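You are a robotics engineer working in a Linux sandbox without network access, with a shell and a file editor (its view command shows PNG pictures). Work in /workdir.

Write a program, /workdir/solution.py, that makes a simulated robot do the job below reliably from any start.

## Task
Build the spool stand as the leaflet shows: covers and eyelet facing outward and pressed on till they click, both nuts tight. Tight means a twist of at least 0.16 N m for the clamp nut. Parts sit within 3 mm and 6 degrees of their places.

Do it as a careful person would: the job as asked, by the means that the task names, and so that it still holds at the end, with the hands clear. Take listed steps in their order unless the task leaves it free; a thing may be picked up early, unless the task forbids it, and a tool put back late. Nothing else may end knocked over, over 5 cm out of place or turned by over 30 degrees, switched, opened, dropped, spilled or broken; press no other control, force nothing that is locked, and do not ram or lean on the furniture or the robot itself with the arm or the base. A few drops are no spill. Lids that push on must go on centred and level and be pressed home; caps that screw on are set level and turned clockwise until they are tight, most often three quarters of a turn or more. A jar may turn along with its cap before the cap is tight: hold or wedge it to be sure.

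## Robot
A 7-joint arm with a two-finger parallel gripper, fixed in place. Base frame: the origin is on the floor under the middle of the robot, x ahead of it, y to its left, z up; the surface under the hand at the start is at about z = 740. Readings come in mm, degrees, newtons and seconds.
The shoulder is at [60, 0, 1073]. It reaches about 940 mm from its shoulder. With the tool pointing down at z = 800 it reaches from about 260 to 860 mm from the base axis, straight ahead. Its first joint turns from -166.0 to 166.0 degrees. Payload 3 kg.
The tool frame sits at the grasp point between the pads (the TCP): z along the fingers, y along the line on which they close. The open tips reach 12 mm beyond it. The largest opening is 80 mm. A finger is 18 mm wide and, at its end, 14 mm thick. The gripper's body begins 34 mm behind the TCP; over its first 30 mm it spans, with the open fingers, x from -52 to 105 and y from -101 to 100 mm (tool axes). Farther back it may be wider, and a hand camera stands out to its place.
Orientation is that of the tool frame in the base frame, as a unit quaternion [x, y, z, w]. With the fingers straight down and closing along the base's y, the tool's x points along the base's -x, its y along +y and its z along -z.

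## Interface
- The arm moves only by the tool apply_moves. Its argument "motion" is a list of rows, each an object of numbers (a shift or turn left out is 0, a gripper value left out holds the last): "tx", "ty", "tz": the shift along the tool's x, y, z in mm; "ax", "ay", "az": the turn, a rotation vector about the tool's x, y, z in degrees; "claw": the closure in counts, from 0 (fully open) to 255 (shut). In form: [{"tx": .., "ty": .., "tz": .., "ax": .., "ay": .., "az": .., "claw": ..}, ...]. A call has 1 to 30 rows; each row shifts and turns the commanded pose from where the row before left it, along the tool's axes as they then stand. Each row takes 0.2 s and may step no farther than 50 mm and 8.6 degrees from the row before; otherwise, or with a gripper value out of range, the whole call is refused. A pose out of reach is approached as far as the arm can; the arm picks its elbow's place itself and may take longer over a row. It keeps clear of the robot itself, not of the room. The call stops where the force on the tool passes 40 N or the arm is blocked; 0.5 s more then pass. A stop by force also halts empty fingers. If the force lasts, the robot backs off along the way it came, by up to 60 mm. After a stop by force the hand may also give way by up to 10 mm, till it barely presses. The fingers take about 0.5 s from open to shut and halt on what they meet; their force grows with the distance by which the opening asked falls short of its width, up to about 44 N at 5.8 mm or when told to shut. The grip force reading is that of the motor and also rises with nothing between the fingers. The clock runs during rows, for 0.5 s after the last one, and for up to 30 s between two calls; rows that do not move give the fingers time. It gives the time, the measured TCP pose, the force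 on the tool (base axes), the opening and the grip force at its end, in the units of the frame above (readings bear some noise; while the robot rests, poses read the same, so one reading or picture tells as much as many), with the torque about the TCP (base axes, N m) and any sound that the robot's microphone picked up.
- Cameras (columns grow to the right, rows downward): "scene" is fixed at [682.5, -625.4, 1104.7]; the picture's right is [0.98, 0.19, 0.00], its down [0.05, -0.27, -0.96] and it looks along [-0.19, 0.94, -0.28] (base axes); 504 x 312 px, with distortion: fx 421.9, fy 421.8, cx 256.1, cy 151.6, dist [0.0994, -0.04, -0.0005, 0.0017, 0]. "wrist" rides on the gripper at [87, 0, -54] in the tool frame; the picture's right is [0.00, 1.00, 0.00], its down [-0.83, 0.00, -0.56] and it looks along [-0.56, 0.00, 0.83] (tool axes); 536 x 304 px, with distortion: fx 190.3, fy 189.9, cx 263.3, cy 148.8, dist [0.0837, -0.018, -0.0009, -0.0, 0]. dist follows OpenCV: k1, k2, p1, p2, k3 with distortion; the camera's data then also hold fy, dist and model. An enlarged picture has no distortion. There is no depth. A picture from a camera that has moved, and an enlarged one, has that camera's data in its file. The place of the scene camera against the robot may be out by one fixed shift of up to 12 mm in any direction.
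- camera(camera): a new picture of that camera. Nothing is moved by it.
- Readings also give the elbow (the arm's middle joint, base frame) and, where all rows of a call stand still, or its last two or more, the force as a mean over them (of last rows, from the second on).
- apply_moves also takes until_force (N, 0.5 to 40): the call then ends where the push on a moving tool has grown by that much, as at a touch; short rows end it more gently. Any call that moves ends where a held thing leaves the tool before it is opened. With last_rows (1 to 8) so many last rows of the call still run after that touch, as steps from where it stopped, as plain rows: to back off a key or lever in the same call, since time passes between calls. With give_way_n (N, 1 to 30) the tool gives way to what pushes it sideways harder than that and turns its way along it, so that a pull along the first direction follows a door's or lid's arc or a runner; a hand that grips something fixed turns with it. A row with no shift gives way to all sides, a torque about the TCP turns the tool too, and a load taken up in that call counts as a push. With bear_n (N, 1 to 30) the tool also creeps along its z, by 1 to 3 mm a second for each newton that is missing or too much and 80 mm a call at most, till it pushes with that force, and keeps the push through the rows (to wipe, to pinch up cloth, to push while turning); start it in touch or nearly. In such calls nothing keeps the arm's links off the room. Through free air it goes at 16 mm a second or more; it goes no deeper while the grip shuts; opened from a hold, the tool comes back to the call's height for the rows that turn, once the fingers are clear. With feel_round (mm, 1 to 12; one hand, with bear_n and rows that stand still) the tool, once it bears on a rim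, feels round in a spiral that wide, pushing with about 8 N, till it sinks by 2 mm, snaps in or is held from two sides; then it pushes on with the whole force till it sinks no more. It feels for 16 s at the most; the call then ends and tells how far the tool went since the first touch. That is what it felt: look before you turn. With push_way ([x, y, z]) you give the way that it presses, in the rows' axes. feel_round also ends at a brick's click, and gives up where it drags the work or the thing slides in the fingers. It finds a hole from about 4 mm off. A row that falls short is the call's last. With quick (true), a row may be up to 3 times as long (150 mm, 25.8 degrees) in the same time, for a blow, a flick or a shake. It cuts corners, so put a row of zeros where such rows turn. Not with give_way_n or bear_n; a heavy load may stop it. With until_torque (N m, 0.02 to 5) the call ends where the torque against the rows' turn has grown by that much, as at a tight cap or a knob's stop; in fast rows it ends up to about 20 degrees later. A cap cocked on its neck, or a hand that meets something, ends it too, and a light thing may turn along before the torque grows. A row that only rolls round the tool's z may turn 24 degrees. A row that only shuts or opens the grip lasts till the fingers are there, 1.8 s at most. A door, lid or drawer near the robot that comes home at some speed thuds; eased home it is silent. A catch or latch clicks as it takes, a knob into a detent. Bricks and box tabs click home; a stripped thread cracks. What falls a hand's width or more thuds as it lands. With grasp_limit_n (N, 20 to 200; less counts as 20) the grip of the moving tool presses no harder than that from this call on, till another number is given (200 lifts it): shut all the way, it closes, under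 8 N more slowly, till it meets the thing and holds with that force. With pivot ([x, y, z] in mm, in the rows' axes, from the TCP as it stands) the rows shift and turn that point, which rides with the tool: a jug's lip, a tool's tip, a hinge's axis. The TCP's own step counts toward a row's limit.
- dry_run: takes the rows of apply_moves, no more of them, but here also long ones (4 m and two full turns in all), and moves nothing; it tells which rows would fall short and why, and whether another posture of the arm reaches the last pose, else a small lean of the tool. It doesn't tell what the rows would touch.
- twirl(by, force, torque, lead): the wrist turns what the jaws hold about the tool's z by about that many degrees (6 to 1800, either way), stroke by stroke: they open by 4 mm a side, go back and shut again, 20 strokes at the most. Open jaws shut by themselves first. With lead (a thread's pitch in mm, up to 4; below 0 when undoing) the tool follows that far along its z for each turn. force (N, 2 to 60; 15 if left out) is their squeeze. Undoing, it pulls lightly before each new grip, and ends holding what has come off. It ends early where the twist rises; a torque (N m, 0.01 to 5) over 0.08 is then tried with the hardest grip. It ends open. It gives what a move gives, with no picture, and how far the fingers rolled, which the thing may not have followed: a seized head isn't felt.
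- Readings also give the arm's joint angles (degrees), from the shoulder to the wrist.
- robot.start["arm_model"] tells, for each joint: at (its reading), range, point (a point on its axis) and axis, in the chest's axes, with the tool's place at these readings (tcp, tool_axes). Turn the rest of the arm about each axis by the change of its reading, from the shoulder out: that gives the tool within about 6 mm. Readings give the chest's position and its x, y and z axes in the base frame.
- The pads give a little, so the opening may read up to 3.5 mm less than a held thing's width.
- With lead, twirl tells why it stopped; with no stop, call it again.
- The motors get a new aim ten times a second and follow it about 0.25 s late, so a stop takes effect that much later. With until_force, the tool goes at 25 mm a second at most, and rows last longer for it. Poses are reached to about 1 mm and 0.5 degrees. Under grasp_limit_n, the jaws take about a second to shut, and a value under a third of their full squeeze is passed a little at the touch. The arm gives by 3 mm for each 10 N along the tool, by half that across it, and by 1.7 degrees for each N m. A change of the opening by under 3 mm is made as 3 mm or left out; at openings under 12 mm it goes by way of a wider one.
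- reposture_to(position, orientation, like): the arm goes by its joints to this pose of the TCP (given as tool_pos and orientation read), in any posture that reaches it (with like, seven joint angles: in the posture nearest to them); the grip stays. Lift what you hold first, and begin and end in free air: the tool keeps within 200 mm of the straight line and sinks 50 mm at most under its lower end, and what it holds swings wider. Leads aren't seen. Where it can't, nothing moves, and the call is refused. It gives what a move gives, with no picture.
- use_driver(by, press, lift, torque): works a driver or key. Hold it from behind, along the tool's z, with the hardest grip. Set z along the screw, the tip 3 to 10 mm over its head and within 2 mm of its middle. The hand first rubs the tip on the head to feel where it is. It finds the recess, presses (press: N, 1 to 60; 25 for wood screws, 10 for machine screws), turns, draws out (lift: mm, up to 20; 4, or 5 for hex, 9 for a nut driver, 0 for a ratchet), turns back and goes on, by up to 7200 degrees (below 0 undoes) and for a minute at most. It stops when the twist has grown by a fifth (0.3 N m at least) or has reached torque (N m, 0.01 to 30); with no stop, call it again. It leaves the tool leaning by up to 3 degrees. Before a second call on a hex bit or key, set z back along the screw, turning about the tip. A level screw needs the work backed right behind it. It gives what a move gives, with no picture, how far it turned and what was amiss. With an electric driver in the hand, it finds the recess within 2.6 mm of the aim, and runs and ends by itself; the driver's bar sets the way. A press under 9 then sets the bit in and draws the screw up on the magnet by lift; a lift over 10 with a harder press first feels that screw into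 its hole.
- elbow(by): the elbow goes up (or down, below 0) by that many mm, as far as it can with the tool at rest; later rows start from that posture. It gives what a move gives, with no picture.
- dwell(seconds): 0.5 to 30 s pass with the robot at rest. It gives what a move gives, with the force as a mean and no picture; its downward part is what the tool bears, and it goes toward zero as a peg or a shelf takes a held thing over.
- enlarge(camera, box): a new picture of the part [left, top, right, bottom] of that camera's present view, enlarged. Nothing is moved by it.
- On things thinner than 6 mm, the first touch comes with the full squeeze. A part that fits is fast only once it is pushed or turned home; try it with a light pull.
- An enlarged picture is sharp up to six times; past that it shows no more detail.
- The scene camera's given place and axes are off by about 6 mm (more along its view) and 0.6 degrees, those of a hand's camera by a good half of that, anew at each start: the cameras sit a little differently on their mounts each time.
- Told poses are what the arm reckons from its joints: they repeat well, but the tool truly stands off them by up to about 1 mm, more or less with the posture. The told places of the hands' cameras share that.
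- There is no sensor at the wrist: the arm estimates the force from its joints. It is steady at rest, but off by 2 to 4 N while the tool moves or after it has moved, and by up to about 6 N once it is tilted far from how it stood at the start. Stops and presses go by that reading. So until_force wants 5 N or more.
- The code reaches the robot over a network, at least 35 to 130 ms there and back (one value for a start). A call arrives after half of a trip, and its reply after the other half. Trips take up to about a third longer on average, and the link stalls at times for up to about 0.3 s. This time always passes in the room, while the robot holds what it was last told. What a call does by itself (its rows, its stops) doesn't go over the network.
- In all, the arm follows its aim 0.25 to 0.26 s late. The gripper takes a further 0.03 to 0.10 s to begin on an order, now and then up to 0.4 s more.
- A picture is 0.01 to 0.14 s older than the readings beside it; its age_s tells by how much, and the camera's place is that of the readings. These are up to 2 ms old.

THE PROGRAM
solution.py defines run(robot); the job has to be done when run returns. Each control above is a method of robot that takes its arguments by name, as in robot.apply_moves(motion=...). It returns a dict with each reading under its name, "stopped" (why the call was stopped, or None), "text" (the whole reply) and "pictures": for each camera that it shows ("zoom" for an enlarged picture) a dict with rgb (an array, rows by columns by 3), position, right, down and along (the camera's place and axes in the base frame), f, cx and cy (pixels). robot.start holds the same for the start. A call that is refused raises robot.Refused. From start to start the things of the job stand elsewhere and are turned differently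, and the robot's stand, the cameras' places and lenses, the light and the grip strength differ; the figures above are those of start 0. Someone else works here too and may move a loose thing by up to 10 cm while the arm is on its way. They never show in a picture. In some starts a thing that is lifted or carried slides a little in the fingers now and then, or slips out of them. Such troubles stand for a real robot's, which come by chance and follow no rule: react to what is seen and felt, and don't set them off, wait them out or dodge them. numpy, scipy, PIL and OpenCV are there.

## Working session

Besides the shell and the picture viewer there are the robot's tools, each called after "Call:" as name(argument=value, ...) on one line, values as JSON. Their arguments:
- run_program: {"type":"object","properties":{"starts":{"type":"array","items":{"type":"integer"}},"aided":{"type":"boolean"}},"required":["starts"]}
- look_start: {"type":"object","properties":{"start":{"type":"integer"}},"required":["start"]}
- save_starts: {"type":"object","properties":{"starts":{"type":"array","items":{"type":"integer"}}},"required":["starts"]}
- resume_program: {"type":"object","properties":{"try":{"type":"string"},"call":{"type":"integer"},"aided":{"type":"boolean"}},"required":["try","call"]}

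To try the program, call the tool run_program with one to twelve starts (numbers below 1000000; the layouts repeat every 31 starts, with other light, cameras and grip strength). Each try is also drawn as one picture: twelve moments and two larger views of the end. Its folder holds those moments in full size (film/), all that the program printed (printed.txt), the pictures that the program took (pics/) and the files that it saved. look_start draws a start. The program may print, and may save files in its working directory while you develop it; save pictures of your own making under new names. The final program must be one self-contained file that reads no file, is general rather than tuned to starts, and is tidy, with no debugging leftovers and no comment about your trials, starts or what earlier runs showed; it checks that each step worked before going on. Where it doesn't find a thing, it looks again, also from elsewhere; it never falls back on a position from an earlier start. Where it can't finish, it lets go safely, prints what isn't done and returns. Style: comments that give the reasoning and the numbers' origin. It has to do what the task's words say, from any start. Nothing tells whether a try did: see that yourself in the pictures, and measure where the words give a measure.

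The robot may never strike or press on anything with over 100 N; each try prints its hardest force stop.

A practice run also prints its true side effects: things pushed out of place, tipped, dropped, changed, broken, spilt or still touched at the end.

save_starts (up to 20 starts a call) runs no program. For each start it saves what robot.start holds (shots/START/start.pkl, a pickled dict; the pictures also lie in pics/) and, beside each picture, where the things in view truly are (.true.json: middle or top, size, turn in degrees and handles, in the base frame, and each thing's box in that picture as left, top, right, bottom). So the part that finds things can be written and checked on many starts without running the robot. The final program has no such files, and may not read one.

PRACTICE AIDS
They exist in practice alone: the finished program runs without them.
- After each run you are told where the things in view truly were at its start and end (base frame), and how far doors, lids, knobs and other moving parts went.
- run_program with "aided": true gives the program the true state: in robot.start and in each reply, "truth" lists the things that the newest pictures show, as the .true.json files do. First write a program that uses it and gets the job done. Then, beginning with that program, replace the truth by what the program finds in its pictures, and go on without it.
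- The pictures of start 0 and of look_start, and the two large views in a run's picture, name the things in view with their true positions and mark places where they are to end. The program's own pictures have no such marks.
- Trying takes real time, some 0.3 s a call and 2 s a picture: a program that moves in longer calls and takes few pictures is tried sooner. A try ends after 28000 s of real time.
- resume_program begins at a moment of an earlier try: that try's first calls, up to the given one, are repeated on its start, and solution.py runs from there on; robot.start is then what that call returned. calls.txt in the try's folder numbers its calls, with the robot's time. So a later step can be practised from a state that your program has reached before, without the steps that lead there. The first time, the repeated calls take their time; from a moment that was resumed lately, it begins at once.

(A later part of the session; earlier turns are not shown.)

```bash
cd /workdir/dev; cat i_hand.py
```

```text
from h_cell import *  # build:drop


# ---------------------------------------------------------------- picking up and setting down

GIVE = 0.4    # mm by which the arm gives for each newton, measured by pressing on a board


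class Hand(Cell):
    """Takes parts, carries them and sets them down, and gets out again when that goes wrong."""

    def __init__(self, robot):
        super().__init__(robot)
        self.way_out = []    # the places that lead out of the tight place the fingers are in
        self.push = 0

    def planner(self, part=None):
        return Planner(self.arm.reach, self.heights(part), self.rests, self.boards)

    # ---- careful moves

    def approach(self, goal, way, legs):
        """Comes to goal along way, halting at these distances before it.

        Joints that keep turning one way lag evenly, so each leg makes up for the one before.
        """
        self.way_out.insert(0, self.arm.place)
        for left in legs:
            self.move([shifted(goal, -left * way)], step=4, until_force=9)

    def creep(self, goal, way, limit, step=1.2, slack=np.inf):
        """Goes along way to goal, or till the push reaches limit. Returns how far is left.

        The force is only read at rest, since it is off by up to 4 N while the arm moves.
        A push from the side shifts the aim, so that a part in a bore isn't strained. A part
        that bears on a rim with more than slack to go is rubbed round in widening circles.
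        """
        arm, aim = self.arm, goal[:3, 3].copy()
        arm.nudge(0.5 * way, still=3)
        zero, push, radii = arm.force, 0, [0.7, 1.0, 1.3, 1.7, 2.2]
        for _ in range(50):
            left = (aim - arm.place) @ way
            miss = aim - arm.place - left * way
            if left > slack and push > 2.8 and radii:
                LOG('   wiggle', round(left, 1), round(push, 1))  # build:dev
                self.rub(way, radii.pop(0), max(0, push - 3.5) * 0.25)
            elif left < 0.3 or push > limit:
                break
            else:
                arm.nudge(min(step, left + 0.3) * way + 0.3 * miss, still=3)
            self.check_hold()
            push = (zero - arm.force) @ way
            aside = arm.force - zero + push * way
            if np.linalg.norm(aside) > 1.8:
                aim += 0.07 * aside
            TRACE('   .', round((aim - arm.place) @ way, 1), miss.round(1), round(push, 1), aside.round(1))  # build:dev
        self.carry()
        self.push = push
        return (aim - arm.place) @ way

    def rub(self, way, radius, back=0.0):
        arm = self.arm
        ring = circle((0, 0, 0), radius, 10) @ axes(x=np.cross(way, arm.pose[:3, 1]), z=way).T
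        arm.follow([shifted(arm.pose, p - back * way) for p in [0 * way, *ring, ring[0], 0 * way]],
                   still=3)

    def ease(self, way):
        """Takes off all but 1 N of the push. Across the tool the arm gives half as much."""
        if self.push > 1.5:
            give = GIVE * (0.5 + 0.5 * abs(way @ self.arm.pose[:3, 2]))
            self.arm.nudge(-way * (self.push - 1) * give, still=1)
        self.carry()

    def get_out(self):
        """Goes back the way it came, giving up a leg on which something holds it."""
        for place in self.way_out:
            self.arm.nudge(place - self.arm.place, step=5, until_force=12)
        self.way_out = []
        self.carry()

    # ---- holding

    def check_hold(self):
        if self.held and not self.grasp.fits(self.arm.opening):
            raise Setback(f"the {self.held.kind.name} has slipped")

    def pick(self, part, T, grasp):
        """Takes a part as it lies at T, unless a last look shows that it needs a new plan."""
        arm = self.arm
        self.travel(stand_off(T @ grasp.tool), min(80, grasp.opening + 14))
        if not (self.locate(part) or self.locate(part, 22)):
            return self.forget(part)
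        part.pose = min(part.kind.twins(part.pose), key=lambda P: swing(P, T))
        if np.linalg.norm(part.middle - apply(T, part.shape.middle)) > 5 or swing(part.pose, T) > 12:
            return
        if part.kind.round and abs(T[2, 2]) > 0.7:
            spin = signed_angle(part.pose[:3, 0], T[:3, 0], part.pose[:3, 2])
            part.pose = part.pose @ pose(turn(Z, spin))
        tool = part.pose @ grasp.tool
        part.views = []
        part.shunned.append(grasp)
        self.move([shifted(tool, -19 * tool[:3, 2])], opening=grasp.opening)
        self.approach(tool, tool[:3, 2], (15, 11, 5, 0))
        slip = inverse(tool) @ arm.pose
        arm.jaws(0)
        LOG('  grip', round(arm.opening - grasp.width, 1), arm.reply['grasp_force'], slip[:3, 3].round(2), rotation_vector(slip[:3, :3]).round(1), arm.force, arm.joints)  # build:dev
        if not grasp.fits(arm.opening):
            arm.jaws(max(grasp.opening, arm.opening + 5))
            # After two misses the part is looked for anew, and a likeness here counts for less.
            if len(part.shunned) > 1:
                self.phantoms.append(part.middle)
                self.forget(part)
            raise Setback(f"the fingers missed the {part.kind.name}")
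        # The pads set the part square and midway between them; the rest of the error stays.
        slip = pose(turn(Y, rotation_vector(slip[:3, :3])[1]), slip[:3, 3] * (1, 0, 1))
        self.held, self.grasp = part, grasp.slid(grasp.tool @ slip)
        self.way_out = []
        part.shunned.pop()
        self.move([shifted(arm.pose, 10 * Z)], step=4)
        self.move([shifted(arm.pose, 20 * Z)], still=1)
        self.check_hold()

    def inspect(self):
        """Finds how the held part really lies in the fingers."""
        self.check_hold()
        part, tool = self.held, self.arm.pose
        view = self.close_up(apply(part.pose, part.shape.hull), 7)
        view.screens += [s for s in self.screens(part) if s[0] is not BASE and s[1][2, 3] < tool[2, 3]
                         and np.linalg.norm(s[1][:3, 3] - tool[:3, 3]) < 90]
        KEEP('inspect', view, kind=part.kind.name, T=part.pose, tool=tool, opening=self.arm.opening)  # build:dev
        T, quality = in_fingers(part.shape, part.pose, tool, view)
        SHOW('inspect', view, [(part.shape, T)])  # build:dev
        if quality < 0.3:
            self.grasp.known = False
            raise Setback(f"can't make out the {part.kind.name} in the hand")
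        self.grasp = self.grasp.slid(inverse(right_way_round(part.kind, T, view)) @ tool)
        self.carry()

    def let_go(self):
        """Opens just enough, waits for a round part to stop rocking, and draws the fingers back."""
        arm, opening = self.arm, self.grasp.opening
        self.carry()
        self.held = self.grasp = None
        arm.send([{"claw": arm.counts(opening)}] + [{"tz": 0}] * 5)
        back = arm.place - 20 * arm.pose[:3, 2]
        self.way_out = [back, back + 25 * Z]
        self.get_out()

    def put_down(self, target):
        part = self.held
        self.travel(shifted(target @ self.grasp.tool, 28 * Z))
        self.inspect()
        if np.isinf(self.planner(part).cost(target[None], self.grasp, slack=1.5)[0]):
            LOG('  spot no longer suits')  # build:dev
            return
        tool = target @ self.grasp.tool
        self.approach(tool, -Z, (8, 2.5))
        self.creep(shifted(tool, -4 * Z), -Z, 2, 0.9)
        self.ease(-Z)
        LOG('  put', (part.pose[:3, 3] - target[:3, 3]).round(2), rotation_vector(part.pose[:3, :3] @ target[:3, :3].T).round(1), self.arm.joints)  # build:dev
        self.let_go()
        part.pose = shifted(target, (part.pose[:3, 3] - target[:3, 3]) * (1, 1, 0))

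    def put_away(self):
        """Lowers the held part onto a board by feel, however it lies in the fingers."""
        part = self.held
        tool = self.planner(part).any_spot(part.kind, self.grasp) @ self.grasp.tool
        self.travel(shifted(tool, 28 * Z))
        self.grasp.width = self.arm.opening + 1
        self.creep(shifted(tool, -1 * Z), -Z, 2)
        self.ease(-Z)
        self.let_go()
        self.forget(part)

    def fetch(self, kind, goals):
        """Ends holding a part of the kind in a way that lets it be built in at one of the goals."""
        if self.held and not (self.held.kind is kind and self.grasp.known):
            self.put_away()
        part = self.held
        for _ in range(12):
            if part not in self.parts:
                if kind in self.last_seen or not self.loose(kind):
                    self.search(kind)
                if not self.loose(kind):
                    raise Setback(f"no {kind.name} in sight")
                part = min(self.loose(kind), key=lambda p: np.linalg.norm(p.middle - goals[0][:3, 3])
                           + 500 * len(p.shunned))
            try:
                cost, T, grasp, onward = self.planner(part).plan(kind, part.pose, goals, part.shunned,
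                                                                 self.grasp)
            except Setback:
                # The part may lie otherwise than it seemed to.
                if not self.held:
                    self.forget(part)
                raise
            LOG(' plan', kind.name, round(cost, 1), 'w', grasp.width, 'tcp', grasp.tool[:3, 3].round(1), 'z', grasp.tool[:3, 2].round(2), 'cam', (T @ grasp.tool)[2, 0].round(2), 'to', None if onward is None else (onward[:3, 3].round(), onward[2, :3].round()))  # build:dev
            if not self.held:
                self.pick(part, T, grasp)
            if self.held and onward is None:
                return part
            if self.held:
                self.put_down(onward)
        raise Setback(f"no good hold on the {kind.name}")

    def loose(self, kind):
        return [p for p in self.parts if p.kind is kind and p.seat is None]

    def recover(self):
        """After a setback: notes a part that has left the fingers, and gets them clear.

        If the hand was stopped by something, that may have been moved, so it looks there.
        """
        bumped, place = self.bumped, self.arm.place
        if self.held and self.arm.opening < 2:
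            self.carry()
            self.forget(self.held)
        elif self.held and not self.grasp.fits(self.arm.opening):
            self.grasp.known = False
        elif not self.held and self.arm.opening > 2 and self.arm.reply["grasp_force"] > 5:
            self.arm.jaws(self.arm.opening + 7)
        self.get_out()
        self.bumped = False
        if bumped and self.parts:
            self.glance(place)
```

```bash
cd /workdir/dev; cat j_job.py k_run.py
```

```text
from i_hand import *  # build:drop


# ---------------------------------------------------------------- the leaflet's steps

class Seat:
    """A place in the stand.

    host: the seat of the part that carries it, or None on the base. local: the part's pose there.
    way, depth: the direction in the part's frame along which it goes in, and how far.
    short: how far before the seat it halts under a light push. finish: what then makes it fast.
    """

    def __init__(self, kind, host, local, way, depth, short=0.0, finish=None):
        self.kind = next(k for k in KINDS if k.name == kind)
        self.host, self.local, self.way, self.depth = host, local, way, depth
        self.short, self.finish = short, finish
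        self.part, self.done, self.misses = None, False, 0


class Builder(Hand):
    def __init__(self, robot):
        super().__init__(robot)
        sides = (1, -1)
        rails = [Seat("rail", None, pose(axes(y=Z, z=s * X), (s * 21.4, 0, PLATE)), -Y, 12)
                 for s in sides]
        # The pads are wider than a bearing and meet the rail just before it does.
        bearings = [Seat("bearing", rail, pose(p=(s * PIN_X, PIN_Y, 5.15)), -Z, 12.85, 1.5)
                    for rail in rails for s in sides]
        # A cover is squeezed near its middle, where the rail is thick enough to back it.
        press_cover = functools.partial(self.squeeze, point=(15, 27, 9.3), thick=18.5)
        covers = [Seat("cover", rail, pose(p=(0, 12.4, 13.25)), -Z, 4.75, 1.5, press_cover)
                  for rail in rails]
        bar = Seat("bar", None, pose(p=SHOULDER * Z), -Z, STUD_TOP - SHOULDER)
        # The thread takes when a nut is 6 mm above the bar.
        nuts = [Seat("nut", None, pose(p=(s * POST_X, 0, SHOULDER + 8)), -Z, 12, 6, self.tighten)
                for s in sides]
        guide = Seat("guide", None, pose(axes(y=Z, z=-Y), (0, SOCKET_Y + 5, PLATE)), -Y, 12)
        press_eyelet = functools.partial(self.squeeze, point=(0, 48, 9.2), thick=19)
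        eyelet = Seat("eyelet", guide, pose(p=(0, 45, 2.9)), -Z, 7.1, 1.5, press_eyelet)
        self.seats = rails + bearings + covers + [bar] + nuts + [guide, eyelet]

    def build(self):
        """Fills the seats in the leaflet's order, going back to any that a part has left."""
        setbacks = collections.Counter()
        while seat := next((s for s in self.seats if not s.done), None):
            step = seat if self.surveyed else "survey"
            try:
                if step is seat:
                    MARK(self, seat)  # build:dev
                    self.fill(seat)
                else:
                    self.survey()
            except (Setback, self.robot.Refused) as setback:
                LOG('SETBACK', setback)  # build:dev
                setbacks[step] += 1
                if setbacks[step] == (10 if step is seat else 3):
                    raise
                with contextlib.suppress(Setback, self.robot.Refused):
                    self.recover()

    def withdraw(self):
        """Sets down whatever is still held, and lifts the hand clear."""
        def set_down():
            if self.held:
                self.put_away()

        def last_resort():
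            if self.held:
                self.arm.nudge((TABLE - self.arm.place[2]) * Z, step=5, until_force=6)
                self.let_go()

        def lift():
            self.arm.nudge(max(0, TABLE + 160 - self.arm.place[2]) * Z, step=20)

        self.bumped = False
        for step in (self.recover, set_down, self.get_out, last_resort, lift):
            with contextlib.suppress(Setback, self.robot.Refused):
                step()

    def fill(self, seat):
        if seat.part is None:
            if seat.kind.name == "cover" and not self.held:
                # Once the cover has clicked on there is no getting at the bearings.
                self.confirm([s for s in self.seats if s.host is seat.host and s.done])
            self.insert(seat)
        if seat.finish:
            seat.finish(seat)
        self.confirm([seat])
        seat.done = True

    # ---- where things belong

    def home(self, seat, lean=0.0):
        """The part's pose in its seat, with the rail or guide that carries it leaning inward."""
        return (self.leaning(seat.host, lean) if seat.host else self.base) @ seat.local

    def leaning(self, seat, lean):
        """A rail or guide tipped inward in its socket, about the middle of its foot."""
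        T = seat.part.pose
        return turned(T, turn(-T[:3, 0], lean - np.degrees(np.arcsin(T[2, 2]))), apply(T, 5 * Y))

    def locate_host(self, seat):
        """Looks at the base, and at the rail or guide, which have play in their sockets."""
        view = self.locate_base(self.home(seat)[:3, 3])
        if seat.host:
            part = seat.host.part
            T, quality = best_fit(part.shape, [self.leaning(seat.host, a) for a in (-2.5, 0, 2.5)], [view],
                                  (0.4, 0.15, 0.7, 1.5, 0.5, 0.3), (1.5, 1, 0.7, 0.5),
                                  self.screens(part), part.pose[:3, :3])
            LOG('  host', round(quality, 2), (apply(inverse(part.pose) @ T, seat.local[:3, 3]) - seat.local[:3, 3]).round(2), rotation_vector((inverse(self.home(seat.host)) @ T)[:3, :3]).round(1))  # build:dev
            SHOW('host', view, [(part.shape, T), (BASE, self.base)], self.screens(part))  # build:dev
            KEEP('host', view, kind=part.kind.name, T=T, base=self.base, tool=self.arm.pose, opening=self.arm.opening)  # build:dev
            if quality < 0.3:
                seat.host.done = False
                raise Setback(f"the {part.kind.name} isn't in its place")
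            part.pose, part.seat = T, inverse(self.base) @ T
        return view

    def confirm(self, seats):
        """Looks whether these parts, all on one side, are in their seats; in doubt, from elsewhere."""
        if self.held:
            self.put_away()
        middle = np.mean([apply(self.home(s), s.kind.shape.middle) for s in seats], axis=0)
        # An end of the bar or a nut shows from any side, the others best from outside.
        faced = seats[0].kind.built_up is Y
        out = self.home(seats[0])[:3, 2] if faced else -middle
        asides = np.arange(-80, 81, 20) if faced else np.arange(-180, 180, 20)
        tools = np.array([pose(upright(heading(-out) + a), (*middle[:2], TABLE + 100)) for a in asides])
        cost = (self.planner().hand_cost(tools) + faced * (asides / 50) ** 2
                + [swing(T, self.arm.pose) / 200 for T in tools])
        for _ in range(2):
            self.travel(tools[cost.argmin()], 80)
            cost += 20 * (abs(wrap(asides - asides[cost.argmin()])) < 40)
            self.locate_host(seats[0])
            # A bearing that is still on its pin gets pushed home by the cover.
            astray = {seat: off for seat in seats
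                      if (off := self.sight(seat)) > (7 if seat.kind.name == "bearing" else 2.5)}
            if not (seats := list(astray)):
                return
        for seat, off in astray.items():
            seat.done = False
            if np.isinf(off) or not seat.finish:
                self.vacate(seat)
        raise Setback(f"the {seats[0].kind.name} isn't in its seat")

    def sight(self, seat):
        """How far a part is seen to be from its seat; infinite if it isn't seen at all."""
        part, shape = seat.part, seat.kind.shape
        home = seat.host.part.pose @ seat.local if seat.host else self.home(seat)
        way = home[:3, :3] @ seat.way
        view = self.close_up(apply(home, shape.hull), 10)
        fits = [fit(shape, shifted(home, -out * way), [view], (0.5, 0.5, 0.5, 1.5, 1, 1),
                    (1.5, 1, 0.7, 0.5), self.screens(part), home[:3, :3])
                for out in np.arange(0, seat.depth, 2)]
        offs = [np.linalg.norm(apply(T, shape.middle) - apply(home, shape.middle)) for T, _ in fits]
        # The arm has felt it go in, so a place farther out has to fit clearly better.
        best = np.argmax([quality - 0.12 * (off > 2.5) for (_, quality), off in zip(fits, offs)])
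        T, quality = fits[best]
        LOG('  confirm', seat.kind.name, round(quality, 2), (apply(inverse(home) @ T, shape.middle) - shape.middle).round(1), rotation_vector((inverse(home) @ T)[:3, :3]).round(1))  # build:dev
        SHOW('confirm', view, [(shape, T)], self.screens(part))  # build:dev
        KEEP('confirm', view, kind=part.kind.name, T=T, home=home, tool=self.arm.pose, opening=self.arm.opening)  # build:dev
        if quality < 0.4:
            return np.inf
        part.pose, part.seat = T, inverse(self.base) @ T
        return offs[best]

    def vacate(self, seat):
        for other in self.seats:
            if other.part and other.host is seat:
                self.vacate(other)
        self.forget(seat.part)
        seat.part, seat.done = None, False

    # ---- building in

    def insert(self, seat):
        """Fetches a part, slides it in as far as it goes under a light push, and lets go."""
        arm, kind = self.arm, seat.kind
        spins = [pose(turn(Z, a)) for a in range(0, 360, 15 if kind.name == "nut" else 360)]
        goals = self.home(seat) @ np.array(spins)
        part = self.fetch(kind, goals)
        spin = spins[self.planner(part).hand_cost(goals @ self.grasp.tool, 2).argmin()]
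        way = self.home(seat)[:3, :3] @ seat.way
        self.travel(shifted(self.home(seat) @ spin @ self.grasp.tool, 42 * Z - (seat.depth + 4) * way))
        self.inspect()
        if not self.grasp.final:
            raise Setback(f"the {kind.name} has slid in the fingers")
        self.locate_host(seat)
        # A rail or guide tips 2.5 degrees before its socket holds it, so the part comes at that lean.
        home = self.home(seat, 2.5)
        tool, way = home @ spin @ self.grasp.tool, home[:3, :3] @ seat.way
        self.approach(shifted(tool, -(seat.depth + 4) * way), -Z, (12, 3, 0))
        arm.settle(shifted(tool, -(seat.depth + 3) * way), 0.4)
        self.way_out.insert(0, arm.place)
        LOG('  before', ((arm.place - tool[:3, 3]) @ tool[:3, :3]).round(2), rotation_vector(arm.pose[:3, :3] @ tool[:3, :3].T).round(2), arm.joints)  # build:dev
        if not (self.slide_on if seat.host else self.lower_in)(seat, tool, way):
            seat.misses += 1
            # A second miss suggests that the part doesn't lie in the fingers as it seems to.
            self.grasp.known = seat.misses % 2 == 1
            raise Setback(f"the {kind.name} didn't go in")
        self.let_go()
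        seat.part = part
        part.pose = shifted(self.home(seat), -seat.short * way)
        part.seat = inverse(self.base) @ part.pose

    def lower_in(self, seat, tool, way):
        """Lowers the held part into a socket or over a stud; whether it got there."""
        left = self.creep(shifted(tool, 3 * way), way, 4, slack=3 + seat.short + 2) - 3
        LOG('  left', round(left, 2), round(self.push, 1))  # build:dev
        self.ease(way)
        return left < seat.short + 2.5

    def slide_on(self, seat, tool, way):
        """Slides the held part onto a rail or into the guide; whether it got there.

        These lean away under the lightest push, so the gap is judged by eye. They are let back
        upright before the fingers open, or they would spring back and throw the part off.
        """
        arm, height = self.arm, self.held.middle[2] - TABLE - PLATE - 5
        # The guide is the more yielding: beyond 2 N it jams the eyelet in its hole. It has some
        # 4 degrees of play, so going back any farther would only draw the eyelet out again.
        limit, beyond, play = (2, 0.3, 3.5) if seat.kind.name == "eyelet" else (3.5, 1.5, 1)
        across = np.cross(way, Z)
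        for aside in (0 * Z, -Z, Z, across, -across):
            aim = shifted(tool, 0.9 * aside)
            if aside.any():
                arm.nudge((tool[:3, 3] - arm.place - (seat.depth + 2) * way) @ way * way, step=2)
                arm.settle(shifted(aim, -(seat.depth + 2) * way), 0.4)
            left = self.creep(shifted(aim, beyond * way), way, limit) - beyond
            lean, gap = self.gap(seat)
            LOG('  left', round(left, 2), round(self.push, 1), 'lean', round(lean, 1), 'gap', round(gap, 1))  # build:dev
            # A bearing that is more than half on stays there, and the cover takes it home.
            if gap < (4.5 if seat.kind.name == "bearing" else seat.short + 1.7):
                arm.settle(shifted(arm.pose, -height * np.radians(np.clip(lean - play, 0, 8)) * way), 0.4)
                self.carry()
                LOG('  eased', np.round(self.gap(seat), 1), self.arm.force)  # build:dev
                return True
        return False

    def gap(self, seat):
        """How far the rail or guide leans inward, and how far the held part is from home on it."""
        host = seat.host.part
        view = self.close_up(np.vstack([apply(p.pose, p.shape.hull) for p in (host, self.held)]))
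        T, quality = best_fit(host.shape, [self.leaning(seat.host, a) for a in range(-2, 15, 2)], [view],
                              (0.3, 0.15, 0.4, 1.2, 0.7, 0.3), (1, 0.7, 0.5), self.screens(host),
                              host.pose[:3, :3])
        SHOW('gap', view, [(host.shape, T), (self.held.shape, self.held.pose)], self.screens(host))  # build:dev
        LOG('   gap fit', round(quality, 2))  # build:dev
        middle = apply(inverse(T @ seat.local), self.held.middle) - seat.kind.shape.middle
        return np.degrees(np.arcsin(T[2, 2])), middle[2]

    def squeeze(self, seat, point, thick):
        """Presses a push fit home between the jaws: the stand is too light to push against.

        point: the TCP in the frame of the rail or guide. thick: the two together, once home.
        """
        def tools():
            T = seat.host.part.pose
            # Where the leaflet is near, the hand has to lean away from it a little.
            return np.array([pose(turn(T[:3, 0], -lean) @ axes(y=s * level(T[:3, 2]), z=-Z), apply(T, point))
                             for lean in (0, 5, 10) for s in (1, -1)])

        arm = self.arm
        cost = self.planner().hand_cost(tools(), 1) + np.repeat((0, 5, 10), 2)
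        if np.isinf(cost).all():
            raise Setback(f"no room to press the {seat.kind.name} on")
        self.travel(shifted(tools()[cost.argmin()], 50 * Z), thick + 16)
        self.locate_host(seat)
        self.approach(tools()[cost.argmin()], -Z, (10, 0))
        clicks = arm.clicks
        for opening in (thick + 7, thick + 3.5, thick, 0):
            squeezed = arm.jaws(opening)
            LOG('  squeeze', opening, arm.opening, arm.reply['grasp_force'], arm.force, arm.clicks)  # build:dev
        for opening in (thick + 4, thick + 12):
            arm.jaws(opening)
        self.get_out()
        if squeezed < thick - 3:
            self.vacate(seat)
            raise Setback(f"the {seat.kind.name} has fallen off")
        # With no click, it must have clicked already: the catch holds it 1.4 mm farther out.
        if arm.clicks == clicks and squeezed > thick + 0.6:
            raise Setback(f"the {seat.kind.name} didn't click")

    def tighten(self, seat):
        """Screws a nut down till the twist has thrice risen to 0.2 N m, a quarter over what is asked.

        The reading is rough, so a last stroke follows in which the pads slip on the knurl under
        the hardest grip. That takes 0.2 to 0.3 N m, too little to harm the thread.
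        """
        arm = self.arm
        # The tips stay 5 mm over the bar, and so clear the cover's slope as they come round.
        place = self.home(seat)[:3, 3] + (TIP + 5) * Z
        tools = np.array([pose(upright(-yaw), place) for yaw in range(0, 360, 5)])
        tools = tools[np.argsort(arm.reach.posture(tools)[3])]
        free = ndimage.label(self.planner(seat.part).hand_cost(tools) < 14)[0]
        arc = tools[free == np.bincount(free, minlength=2)[1:].argmax() + 1][1:-1]
        # A twirl may swing either way from where it begins, so that is the middle of the free arc.
        stroke = min(5 * (len(arc) // 2), 150)
        if stroke < 30:
            raise Setback("no room to turn the nut")
        self.travel(shifted(arc[len(arc) // 2], 25 * Z), 30)
        self.locate_base(place)
        start = pose(arc[len(arc) // 2][:3, :3], self.home(seat)[:3, 3] + (TIP + 5) * Z)
        self.approach(start, -Z, (8, 0))
        stops = 0
        # The nut needs five and a half turns; after nine, only slipping pads can be the reason.
        for _ in range(9 * 360 // stroke):
            arm.settle(start, 0.5)
            if not 19 < arm.jaws(0) < 26:
                arm.jaws(32)
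                self.vacate(seat)
                raise Setback("the nut isn't on its stud")
            # Its own sideways pull has centred the fingers on the nut.
            start[:2, 3] += 0.5 * (arm.place - start[:3, 3])[:2]
            if stops == 3:
                break
            arm.read(self.robot.twirl(by=stroke, force=15, torque=0.2, lead=1))
            stops += "twist" in str(arm.reply["stopped"])
            LOG('  twirl', stroke, arm.reply.get('fingers rolled'), arm.reply.get('strokes'), stops, arm.opening, arm.force, arm.place, arm.joints)  # build:dev
            arm.jaws(31)
            self.move(arm.sweep(arm.pose, start))
        arm.jaws(0)
        arm.send([{"az": 6.0}] * (min(stroke, 60) // 6) + [{"tz": 0}] * 2)
        LOG('  slip', arm.torque, arm.reply['grasp_force'])  # build:dev
        arm.jaws(31)
        self.get_out()
from j_job import *  # build:drop


def run(robot):
    builder = Builder(robot)
    try:
        builder.build()
    except Exception as trouble:
        print(f"Giving up: {trouble}")
    builder.withdraw()
    left = [seat.kind.name for seat in builder.seats if not seat.done]
    print("Not built in: " + ", ".join(left) if left else "The spool stand is built.")
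```

```bash
cd /workdir/dev; cat z_dev.py x0.py e5.py cfg.py mk.py build.py t_lib.py t_state.py show.sh tr.py; ls /workdir/runs | tail -30
```

```text
import pickle, time, base64, zlib
import numpy as np
np.set_printoptions(suppress=True, linewidth=200)
_LOG = []
_T = [0, time.time(), 0]
def LOG(*a):
    s = ' '.join(str(x) for x in a).replace('array', '').replace('np.float64', '')
    s = ' '.join(s.split()).replace('([', '[').replace('])', ']').replace('[ ', '[').replace(' ]', ']').replace(' ,', ',').replace('-0.,', '0,').replace('-0. ', '0 ').replace('-0.]', '0]').replace('.,', ',').replace('. ', ' ').replace('.]', ']').replace(',', '')
    try:
        with open('log.txt', 'a') as f: f.write(f'{_T[0]:.0f} #{_T[2]} {s}\n')
    except OSError: pass
def NOTE(r):
    _T[0] = r['t']
    extra = {k: v for k, v in r.items() if k not in ('stopped', 'text', 't', 'tool_pos', 'orientation', 'ft_force', 'wrist_torque', 'opening', 'grasp_force', 'joint angles', 'elbow', 'chest position', 'chest axes', 'arm_model', 'pictures', 'truth', 'mean force', "joints allow a turn about the tool's z of")}
    extra = {k: v for k, v in extra.items() if not k.startswith('stopped') and 'its own' not in k and 'so far' not in k}
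    st = r['stopped']
    if st and 'by as much as was asked' in st: st = None
    if st or extra: LOG('   !', st, extra or '', r['ft_force'])
class Counting:
    def __init__(s, robot): s.r = robot; s.start = robot.start; s.Refused = robot.Refused
    def __getattr__(s, n):
        f = getattr(s.r, n)
        def call(**k):
            _T[2] += 1
            r = f(**k)
            if n == 'enlarge' and r.get('truth'):
                L = [(t['name'].split()[-1], *(int(x) for x in t['centre']), int(t['yaw']), t['tilt']) for t in r['truth'] if 'yaw' in t and 'tilt' in t and 'centre' in t]
                with open('truth.txt', 'a') as o: o.write(f'{_T[2]} {L}\n')
            return r
        return call

def SHOW(tag, view, things, screens=()):
    import cv2
    im = (255 * (view.rgb / 255.) ** .6).astype(np.uint8)
    im = cv2.resize(im, None, fx=1.5, fy=1.5, interpolation=cv2.INTER_CUBIC)
    for k, (S, T) in enumerate(things):
        for p in view.visible_edges(S, T, screens)[1]:
            cv2.circle(im, tuple(np.round((p + .5) * 1.5 - .5).astype(int)), 1, [(255, 0, 0), (0, 255, 255), (255, 255, 0)][k % 3], -1)
    cv2.imwrite(f'ov{_T[2]:04d}_{tag}.jpg', im[..., ::-1])
def KEEP(tag, view, **k):
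    pic = dict(rgb=view.rgb, f=view.f, cx=view.centre[0], cy=view.centre[1], position=view.told[:3, 3], right=view.told[:3, 0], down=view.told[:3, 1], along=view.told[:3, 2])
    import cv2
    pic['rgb'] = cv2.imencode('.png', view.rgb)[1]
    with open('keep.pkl', 'ab') as f: pickle.dump(dict(tag=tag, call=_T[2], pic=pic, mount=np.linalg.inv(view.told) @ view.pose, **k), f)

def TRACE(*a):
    try:
        with open('trace.txt', 'a') as f: f.write(f'{_T[0]:.0f} #{_T[2]} ' + ' '.join(str(x) for x in a) + '\n')
    except OSError: pass
class Enough(Exception): pass
_START = [None]
def MARK(c, seat):
    k = c.seats.index(seat)
    if not c.held and not c.way_out:
        c.arm.send([{'tz': 0}])
        idx = {id(p): i for i, p in enumerate(c.parts)}
        S = dict(start=_START[0], mount=c.mount, grey=c.grey, boards=c.boards, base=c.base, leaflet=c.leaflet, parts=[(p.kind.name, p.pose, p.seat) for p in c.parts],
                 seats=[(idx.get(id(s.part)), s.done) for s in c.seats], last_seen={k.name: v for k, v in c.last_seen.items()}, fixed=c.fixed.z.astype(np.float16), rests=c.rests.z.astype(np.float16), camera=c.camera, lens=c.lens, frame=c.frame, call=_T[2])
        open(f'state_{_T[2]}.bin', 'wb').write(zlib.compress(pickle.dumps(S)))
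    LOG('STEP', k, seat.kind.name, round(time.time() - _T[1]))
    if k >= LAST: raise Enough
def restore(robot):
    robot=Counting(robot); KIND={k.name:k for k in KINDS}
    if not STATE:
        start={k:v for k,v in robot.start.items() if k not in ('pictures','truth')}
        start['pictures']={'wrist':{**robot.start['pictures']['wrist'],'rgb':robot.start['pictures']['wrist']['rgb']*0}}
        _START[0]=start
        return robot,Builder(robot)
    S=pickle.loads(zlib.decompress(base64.b64decode(STATE))); start=_START[0]=S['start']; _T[2]=S['call']
    robot.start={**start,**{k:v for k,v in robot.start.items() if k!='pictures'}}
    c=Builder(robot)
    for n in 'mount grey boards base leaflet camera lens frame'.split(): setattr(c,n,S[n])
    c.fixed=Heights(S['fixed'].astype(np.float32)); c.rests=Heights(S['rests'].astype(np.float32))
    for n,T,seat in S['parts']:
        c.parts.append(Part(KIND[n],T)); c.parts[-1].seat=seat
    if 'built' in S: S['seats']=[(i,True) for i in S['built'].values()]
    for s,(i,done) in zip(c.seats,S['seats']): s.part,s.done=None if i is None else c.parts[i],done
    c.last_seen={KIND[k]:v for k,v in S.get('last_seen',{}).items()}
    c.surveyed=True
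    return robot,c
def truth(robot,c,name,near=70):
    r=robot.enlarge(camera='wrist',box=[130,50,400,204])
    return [(t['centre'],t['yaw'],t['tilt']) for t in r.get('truth',[]) if name in t['name'] and np.linalg.norm(np.array(t['centre'])-c.arm.place)<near]
def run(robot):
    import traceback
    robot,c=restore(robot)
    try:
        c.build()
        c.withdraw()
        LOG('DONE',round(time.time()-_T[1])); print('done')
    except Enough: pass
    except Exception as e:
        LOG(traceback.format_exc()[-700:]); print('failed',repr(e),[s.done for s in c.seats].index(False))
LAST=13
STATE=''
# mk.py LAST [run k]
import sys,base64,pickle,zlib,subprocess
last=int(sys.argv[1]); st=''
if len(sys.argv)>2:
    b=open(f'/workdir/runs/{sys.argv[2]}/state_{sys.argv[3]}.bin','rb').read(); st=base64.b64encode(b).decode()
    print('resume at call',pickle.loads(zlib.decompress(b))['call'])
open('/workdir/dev/cfg.py','w').write(f'LAST={last}\nSTATE={st!r}\n')
subprocess.run(['python3','/workdir/dev/build.py','cfg.py','x0.py','e5.py'])
import sys,re
final='--final' in sys.argv
files=[a for a in sys.argv[1:] if not a.startswith('--')]
core=['a_geom.py','b_shapes.py','c_view.py','d_arm.py','e_find.py','f_kinds.py','g_plan.py','h_cell.py','i_hand.py','j_job.py']
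out=[]
for f in ([] if final else ['z_dev.py'])+core+files:
    s=open('/workdir/dev/'+f).read()
    s=''.join(l for l in s.splitlines(True) if '# build:drop' not in l and not (final and '# build:dev' in l))
    out.append(s.strip('\n')+'\n')
open('/workdir/solution.py','w').write('\n\n'.join(out))
compile(open('/workdir/solution.py').read(),'s','exec')
import pickle,json,sys,time,glob
from PIL import Image
from h_cell import *
from rect import H,V,save,g
KN={k.name:k for k in KINDS}
def pic(run,n):
    f=glob.glob(f'/workdir/runs/{run}/pics/{n:03d}_*.png')[0]
    d=json.load(open(f[:-3]+'json')); d['rgb']=np.array(Image.open(f).convert('RGB')); return d
def overlay(v,L,sc=1,gam=.7,screens=()):
    im=cv2.resize(g(v.rgb,gam),None,fx=sc,fy=sc,interpolation=cv2.INTER_CUBIC)
    for S,T in L:
        for p in v.visible_edges(S,T,screens)[1]: cv2.circle(im,tuple(np.round((p+.5)*sc-.5).astype(int)),1,(255,0,0) if S is not EYELET else (0,255,255),-1)
    return im
def kept(run,tag=None,kind=None):
    out=[]
    with open(f'/workdir/runs/{run}/keep.pkl','rb') as f:
        while True:
            try: d=pickle.load(f)
            except EOFError: break
            if tag in (None,d['tag']) and kind in (None,d.get('kind')):
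                d['pic']['rgb']=cv2.imdecode(d['pic']['rgb'],1); v=View(d['pic'],d['mount'])
                if 'tool' in d: v.add_screen(fingers(round(d['opening'])),d['tool'],1.2)
                d['view']=v; d['run']=run; out.append(d)
    return out
import sys,pickle,zlib,types,glob,time
import numpy as np
sys.path.insert(0,'/workdir/dev')
import z_dev
from j_job import *
import d_arm,e_find,h_cell,i_hand,j_job
np.set_printoptions(suppress=True,linewidth=200,precision=2)
class R:
    class Refused(Exception): pass
def load(run,call=None):
    if call is None: call=max(int(f.split('_')[-1][:-4]) for f in glob.glob(f'/workdir/runs/{run}/state_*.bin'))
    S=pickle.loads(zlib.decompress(open(f'/workdir/runs/{run}/state_{call}.bin','rb').read()))
    r=R(); r.start=S['start']; c=Builder(r); KIND={k.name:k for k in KINDS}
    for n in 'mount grey boards base leaflet camera lens frame'.split(): setattr(c,n,S[n])
    c.fixed=Heights(S['fixed'].astype(np.float32)); c.rests=Heights(S['rests'].astype(np.float32))
    for n,T,seat in S['parts']:
        c.parts.append(Part(KIND[n],T)); c.parts[-1].seat=seat
    for s,(i,done) in zip(c.seats,S['seats']): s.part,s.done=None if i is None else c.parts[i],done
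    return c
def drawmap(c,out='/workdir/pics/a.png',extra=None):
    h=np.maximum(c.heights().z,c.rests.z)
    im=cv2.applyColorMap(np.clip((h-740)*4,0,255).astype(np.uint8),cv2.COLORMAP_TURBO)
    im=im[100:620,350:900][::-1,::-1]
    cv2.imwrite(out,cv2.resize(im,None,fx=1.6,fy=1.6,interpolation=cv2.INTER_NEAREST))
#!/bin/bash
awk -v a=$2 -v b=$3 '{c=substr($2,2)+0} c>=a && c<=b' /workdir/runs/$1/log.txt | grep -v ' seed ' | grep -v "! None {'stops so far': '[^']*'} " | sed 's/stopped in row \([0-9]*\): the force on the tool changed by as much.*/FORCE row \1/; s/(the readings are from.*//' | cut -d' ' -f2- | cut -c1-${4:-150}
import ast,sys
run,kind,a,b=sys.argv[1],sys.argv[2],int(sys.argv[3]),int(sys.argv[4]); last=None
for l in open(f'/workdir/runs/{run}/truth.txt'):
    c,L=l.split(' ',1)
    if a<=int(c)<=b:
        r=[t[1:] for t in ast.literal_eval(L) if t[0] in kind.split(',')]
        key=[tuple(x//2 for x in t) for t in r]
        if key!=last: print(c,' '.join(str(list(t)).replace(',','') for t in r))
        last=key
029_start7
029_start8
029_start9
030_start1
030_start10
030_start11
030_start12
030_start2
030_start3
030_start4
030_start5
030_start6
030_start7
030_start8
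030_start9
031_start6
032_start2
032_start4
033_start10
033_start12
033_start13
033_start14
033_start16
033_start19
033_start2
033_start4
033_start5
033_start7
033_start8
033_start9
```

```bash
cd /workdir/dev; cat t12.py t13.py t14.py t6.py t7.py t8.py t9.py ed.py; nproc; free -g
```

```text
from t_lib import *
import e_find
np.set_printoptions(suppress=True,linewidth=200,precision=1)
cases=[('033_start2',189),('033_start4',722),('033_start4',786),('033_start10',1028),('033_start5',562),('033_start5',1152),('033_start9',1517),('030_start11',821),('030_start2',94),('033_start8',638),('030_start1',300),('033_start19',174)]
ims=[]
cache={}
for run,call in cases:
    if run not in cache: cache[run]=kept(run,'inspect')
    d=[d for d in cache[run] if d['call']==call][0]
    S=KN[d['kind']].shape; v=d['view']; tool=d['tool']; E=d['T']; F=tool[:3,:3]
    t=time.time()
    starts=[shifted(turned(E,turn(F@np.array([a,b,c]),1),tool[:3,3]),F@np.array([0,0,dz])) for a in (-4,0,4) for b in (-8,0,8) for c in (-3,0,3) for dz in (0,3)]
    T,q=best_fit(S,starts,[v],(1,0.7,1,1.5,2,1.5),(2.5,1.5,1,0.7,0.5),(),F)
    print(run,call,d['kind'],round(match(S,E,[v]),2),round(q,2),(apply(T@inverse(E),tool[:3,3])-tool[:3,3])@F,rotation_vector(T[:3,:3]@E[:3,:3].T)@F,round(time.time()-t,1))
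    im=overlay(v,[(S,T)]); 
    for p in v.visible_edges(S,E)[1]: cv2.circle(im,tuple(np.round(p).astype(int)),0,(0,255,0),-1)
    ims.append(cv2.resize(im,(536,304)))
Image.fromarray(np.vstack([np.hstack(ims[i:i+3]) for i in range(0,12,3)])).save('/workdir/pics/a.png')
from t_lib import *
import ast,re,os
np.set_printoptions(suppress=True,linewidth=200,precision=1)
for d in sorted(glob.glob('/workdir/runs/03[0-3]_start*')):
    if not os.path.exists(d+'/truth.txt'): continue
    L=open(d+'/log.txt').read().split('\n')
    k=[i for i,l in enumerate(L) if 'STEP 12' in l]
    if not k: continue
    tr={int(l.split(' ',1)[0]):ast.literal_eval(l.split(' ',1)[1]) for l in open(d+'/truth.txt')}
    out=[]
    for l in L[k[0]:]:
        if ' eased ' in l or ' left ' in l and 'lean' in l:
            c=int(l.split()[1][1:]); t=tr.get(c,[])
            g=[x for x in t if x[0]=='guide']; e=[x for x in t if x[0]=='eyelet']
            out.append(f"{' '.join(l.split()[2:])[:34 if 'left' in l else 16]} T{g[0][5] if g else '?'}/{e[0][5] if e else '?'}")
        if 'squeeze 0' in l: out.append('=> '+l.split()[4]+'\n     ')
    print(os.path.basename(d),' | '.join(out).rstrip())
from t_lib import *
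from t7 import picmap
import t_state
run='033_start9'; c=t_state.load(run,542); pm=picmap(run)
P=np.array([550,515.5,759.]); ims=[]; K=KN['bearing']
for call in sorted(pm):
    if 543<=call<=756:
        try: v=View(pic(run,pm[call]),c.mount)
        except Exception: continue
        p=v.project(P); s=v.scale(P)
        if v.inside(p,18*s) and s>1.2:
            m=colour_mask(v,'bearing',c.grey)
            r=int(18*s); x,y=p.astype(int)
            a=cv2.resize(g(v.rgb,.7)[y-r:y+r,x-r:x+r],(110,110),interpolation=cv2.INTER_CUBIC); b=cv2.resize(m[y-r:y+r,x-r:x+r]*255,(110,110))
            im=np.vstack([a,np.dstack([b]*3)]); cv2.putText(im,str(call),(2,12),0,.4,(255,0,0)); ims.append(im)
print(len(ims),K.patch_sides()); ims=ims[:28]+[ims[0]*0]*(28-len(ims[:28]))
Image.fromarray(np.vstack([np.hstack(ims[i:i+14]) for i in (0,14)])).save('/workdir/pics/a.png')
from t_state import *
def first(run): return load(run,min(int(f.split('_')[-1][:-4]) for f in glob.glob(f'/workdir/runs/{run}/state_*.bin')))
def fix(c):
    # emulate the new marking of rests, and drop false parts
    c.parts=[p for p in c.parts if not (p.kind.name=='cover' and p.pose[2,2]<0.9)]
    h=Heights()
    for p in c.parts:
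        if not p.kind.rest: h.add(p.shape,p.pose)
    c.rests.z[h.widened(5).z>740.5]=740
def chain(c,p,seat,verbose=True):
    kind=p.kind; spins=[pose(turn(Z,a)) for a in range(0,360,15 if kind.name=='nut' else 360)]
    goals=c.home(seat)@np.array(spins); T=p.pose; out=[]; P=c.planner(p)
    for _ in range(5):
        t=time.time()
        try: cost,T0,g,on=P.plan(kind,T,goals)
        except Setback as e: out.append('FAIL'); return out,99
        out.append(f'{cost:.0f}/w{g.width:.0f}/{time.time()-t:.1f}s')
        if _==0: c0=cost
        if on is None: return out,c0
        T=on
    return out+['LOOP'],99
if __name__=='__main__':
  for k in sys.argv[1:]:
    c=first(f'030_start{k}'); fix(c); res=[]
    for seat in c.seats:
        if not c.loose(seat.kind): res.append(seat.kind.name+' missing'); continue
        p=min(c.loose(seat.kind),key=lambda p:np.linalg.norm(p.middle-c.home(seat)[:3,3]))
        o,c0=chain(c,p,seat); res.append(seat.kind.name[:4]+' '+' '.join(o) if seat.kind.name=='rail' or c0>14 else f'{seat.kind.name[:4]} {c0:.0f}x{len(o)}')
        seat.part=p; p.pose=c.home(seat); p.seat=inverse(c.base)@p.pose
    print(k,' | '.join(res),flush=True)
from t_state import *
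from t_lib import pic,overlay
import json,re,ast
NAME={'rail':'roller rail','bearing':'roller bearing','cover':'rail cover','bar':'clamp bar','nut':'clamp nut','guide':'filament guide','eyelet':'guide eyelet'}
KN={k.name:k for k in KINDS}
def first(run): return load(run,min(int(f.split('_')[-1][:-4]) for f in glob.glob(f'/workdir/runs/{run}/state_*.bin')))
def picmap(run):
    calls=[int(l.split()[0]) for l in open(f'/workdir/runs/{run}/calls.txt') if 'enlarge' in l]
    ns=sorted(int(f.split('/')[-1].split('_')[0]) for f in glob.glob(f'/workdir/runs/{run}/pics/*zoom.png'))
    return dict(zip(calls,ns))
def truths(run):
    out={}
    for l in open(f'/workdir/runs/{run}/truth.txt'):
        c,L=l.split(' ',1); out[int(c)]=ast.literal_eval(L)
    return out
def calib(run,c,M):
    V=[]
    for call in list(M)[:12]:
        v=View(pic(run,M[call])); tool=v.told@inverse(c.camera); v.add_screen(fingers(80),tool,4); v.h=tool[2,3]-740; V.append(v)
    far=[v for v in V if v.h>280]; close=[v for v in V if v.h<130]
    grey=table_colour(far); boards=find_boards(far,grey); base,q=find_base(far,np.mean(boards,axis=0)[:3,3])
    mount,base2=rough_mount(close,base)
    for v in far: v.pose=v.told@mount
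    things=[[BASE,base2]]+[[BOARD,fit(BOARD,T,far,LEVEL,(8,5,3))[0]] for T in boards]
    mount=calibrate(close+far,things,mount)
    return mount,[T for _,T in things]
def cases(run):
    c=first(run); M=picmap(run); TR=truths(run)
    try: c.mount,(c.base,*c.boards)=pickle.load(open(f'/tmp/cal_{run}.pkl','rb'))
    except OSError:
        r=calib(run,c,M); pickle.dump(r,open(f'/tmp/cal_{run}.pkl','wb')); c.mount,(c.base,*c.boards)=r
    def view(call):
        v=View(pic(run,M[call]),c.mount); v.add_screen(fingers(80),v.told@inverse(c.camera),1.2); return v
    far=[view(k) for k in list(M)[:3]]
    for l in open(f'/workdir/runs/{run}/log.txt'):
        if 'STEP' in l: break
        m=re.match(r'\d+ #(\d+) seed (\w+) \[(-?\d+) (-?\d+)\] ([\d.]+)',l)
        if m:
            call=int(m[1]); seed=np.array([float(m[3]),float(m[4]),756]); near=view(call)
            tr=[t for t in TR.get(call,[]) if t[0]==m[2] and np.hypot(t[1]-seed[0],t[2]-seed[1])<25]
            others=[v for v in seeing(far,seed,0) if np.linalg.norm(v.eye-near.eye)>80]
            yield c,call,KN[m[2]],seed,near,others,tr[0] if tr else None,float(m[5])
from t7 import *
from PIL import Image
kinds=sys.argv[1].split(',')
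for k in sys.argv[2:]:
    run=f'030_start{k}'
    for c,call,kind,seed,near,others,tr,old in cases(run):
        if kind.name not in kinds and kinds!=['all']: continue
        T,merit=recognise(kind,seed,near,others,c.grey,c.ground)
        if T is None: continue
        T0=T; q=0; mid=apply(T,kind.shape.middle)
        Image.fromarray(overlay(near,[(kind.shape,T)])).save(f'/tmp/s_{kind.name}_{k}_{call}.png')
        print(k,call,kind.name,'TRUE ' if tr else 'false',f'{old:.2f} {merit:.2f} e{match(kind.shape,T0,[near]):.2f} {q:.2f} c{colour_share(kind,T,near,c.grey):.2f} dz{T[2,3]-T0[2,3]:.1f}',(mid-tr[1:4]).round(1) if tr else mid.round(),T[2,:3].round(1),flush=True)
import re,collections,numpy as np
D=collections.defaultdict(list)
for l in open('/tmp/o'):
    w=l.split()
    if len(w)<6 or w[3] not in('TRUE','false'): print(l); continue
    v=[float(x) for x in re.findall(r'\[([^\]]*)\]',l)[0].split()]
    D[w[2],w[3]].append((float(w[5]),v,l))
for k in sorted(D):
    L=sorted(D[k]); print(k,len(L),[x[0] for x in L][:6] if k[1]=='TRUE' else [x[0] for x in L][-6:])
    if k[1]=='TRUE':
        for m,v,l in L:
            if max(abs(v[0]-.6),abs(v[1]-.4))>1.8 or abs(v[2])>1.2 or m<0.5: print('    ',l.strip())
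def sub(f,a,b):
    f='/workdir/dev/'+f
    s=open(f).read(); assert s.count(a)==1,(f,s.count(a),a); open(f,'w').write(s.replace(a,b))
2
               total        used        free      shared  buff/cache   available
Mem:               3           0           3           0           0           3
Swap:              0           0           0
```

```bash
cd /workdir/dev; for s in 2 4 5 7 8 9 10 12 13 14 16 19; do echo "== $s"; grep -E 'SETBACK|DONE|Traceback' /workdir/runs/033_start$s/log.txt | cut -c1-110 | head -14; done
```

```text
== 2
316 #189 SETBACK the rail has slid in the fingers
316 #189 SETBACK no place to set the rail down
316 #189 SETBACK no place to set the rail down
316 #189 SETBACK no place to set the rail down
316 #189 SETBACK no place to set the rail down
316 #189 SETBACK no place to set the rail down
316 #189 SETBACK no place to set the rail down
316 #189 SETBACK no place to set the rail down
316 #189 SETBACK no place to set the rail down
316 #189 SETBACK no place to set the rail down
== 4
466 #304 SETBACK stopped in row 1: the force on the tool passed its limit at 113 N (the readings are from afte
670 #466 SETBACK stopped in row 1: the force on the tool passed its limit at 107 N (the readings are from afte
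684 #478 SETBACK stopped in row 1: the force on the tool passed its limit at 96 N (the readings are from after
698 #490 SETBACK stopped in row 1: the force on the tool passed its limit at 115 N (the readings are from afte
1024 #722 SETBACK the cover has slid in the fingers
1062 #729 SETBACK can't make out the cover in the hand
1155 #786 SETBACK the cover has slid in the fingers
1166 #788 SETBACK can't make out the cover in the hand
2463 #1501 SETBACK the eyelet has fallen off
2522 #1618 SETBACK no eyelet in sight
2578 #1739 SETBACK no eyelet in sight
2634 #1860 SETBACK no eyelet in sight
2690 #1981 SETBACK no eyelet in sight
2748 #2102 SETBACK no eyelet in sight
== 5
2050 #1209 SETBACK stopped in row 2: the force on the tool changed by as much as was asked; the commanded pose
2079 #1225 SETBACK stopped in row 2: the force on the tool changed by as much as was asked; the commanded pose
2106 #1241 SETBACK stopped in row 2: the force on the tool changed by as much as was asked; the commanded pose
2332 #1398 DONE 4664
== 7
1982 #1209 DONE 4245
== 8
2078 #1252 SETBACK the eyelet has fallen off
2169 #1334 SETBACK the eyelet has fallen off
2325 #1442 SETBACK the eyelet has fallen off
2429 #1525 SETBACK the eyelet has fallen off
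2586 #1635 SETBACK the eyelet has fallen off
2663 #1700 DONE 5289
== 9
422 #265 SETBACK the bearing has slid in the fingers
614 #420 SETBACK stopped in row 2: the force on the tool changed by as much as was asked; the commanded pose n
775 #541 SETBACK stopped in row 2: the held thing left the tool; the commanded pose is now the measured one
834 #663 SETBACK no bearing in sight
1131 #926 SETBACK the fingers missed the cover
2175 #1483 SETBACK stopped in row 7: the held thing left the tool; the commanded pose is now the measured one
2245 #1521 SETBACK stopped in row 2: the force on the tool changed by as much as was asked; the commanded pose
2272 #1532 SETBACK stopped in row 2: the force on the tool changed by as much as was asked; the commanded pose
2296 #1540 SETBACK the guide has slipped
2434 #1699 SETBACK no good hold on the guide
2502 #1781 SETBACK the fingers missed the guide
2519 #1793 SETBACK the fingers missed the guide
2601 #1889 SETBACK the fingers missed the guide
2617 #1901 SETBACK the fingers missed the guide
== 10
347 #231 SETBACK stopped in row 2: the force on the tool changed by as much as was asked; the commanded pose n
597 #428 SETBACK the bearing has slid in the fingers
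934 #672 SETBACK stopped in row 5: the held thing left the tool; the commanded pose is now the measured one
1270 #962 SETBACK stopped in row 1: the held thing left the tool; the commanded pose is now the measured one
2306 #1519 SETBACK the guide didn't go in
2474 #1640 DONE 5137
== 12
164 #98 SETBACK stopped in row 2: the held thing left the tool; the commanded pose is now the measured one
741 #521 SETBACK the bearing didn't go in
746 #525 SETBACK the bearing has slid in the fingers
994 #695 SETBACK stopped in row 13: the held thing left the tool; the commanded pose is now the measured one
1050 #736 SETBACK stopped in row 1: the force on the tool passed its limit at 40 N (the readings are from afte
2155 #1342 SETBACK stopped in row 18: the held thing left the tool; the commanded pose is now the measured one
2278 #1487 SETBACK no good hold on the guide
2430 #1632 SETBACK no good hold on the guide
2552 #1777 SETBACK no good hold on the guide
2674 #1922 SETBACK no good hold on the guide
2797 #2067 SETBACK no good hold on the guide
2947 #2219 SETBACK no good hold on the guide
3072 #2364 SETBACK no good hold on the guide
3193 #2509 SETBACK no good hold on the guide
== 13
2094 #1329 DONE 4210
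== 14
2244 #1355 DONE 4593
== 16
336 #213 SETBACK stopped in row 15: the held thing left the tool; the commanded pose is now the measured one
2001 #1251 DONE 4037
== 19
879 #604 SETBACK the base wasn't where it had been
1476 #1053 SETBACK no good hold on the nut
1824 #1337 SETBACK no good hold on the nut
2162 #1616 SETBACK no good hold on the nut
2512 #1903 SETBACK no good hold on the nut
2859 #2188 SETBACK no good hold on the nut
3205 #2473 SETBACK no good hold on the nut
3548 #2755 SETBACK no good hold on the nut
3895 #3039 SETBACK no good hold on the nut
4238 #3322 SETBACK no good hold on the nut
4582 #3606 SETBACK no good hold on the nut
4582 #3606 Traceback (most recent call last): File "solution.py" line 2264 in run c.build() ~~~~~~~^^ File "so
```

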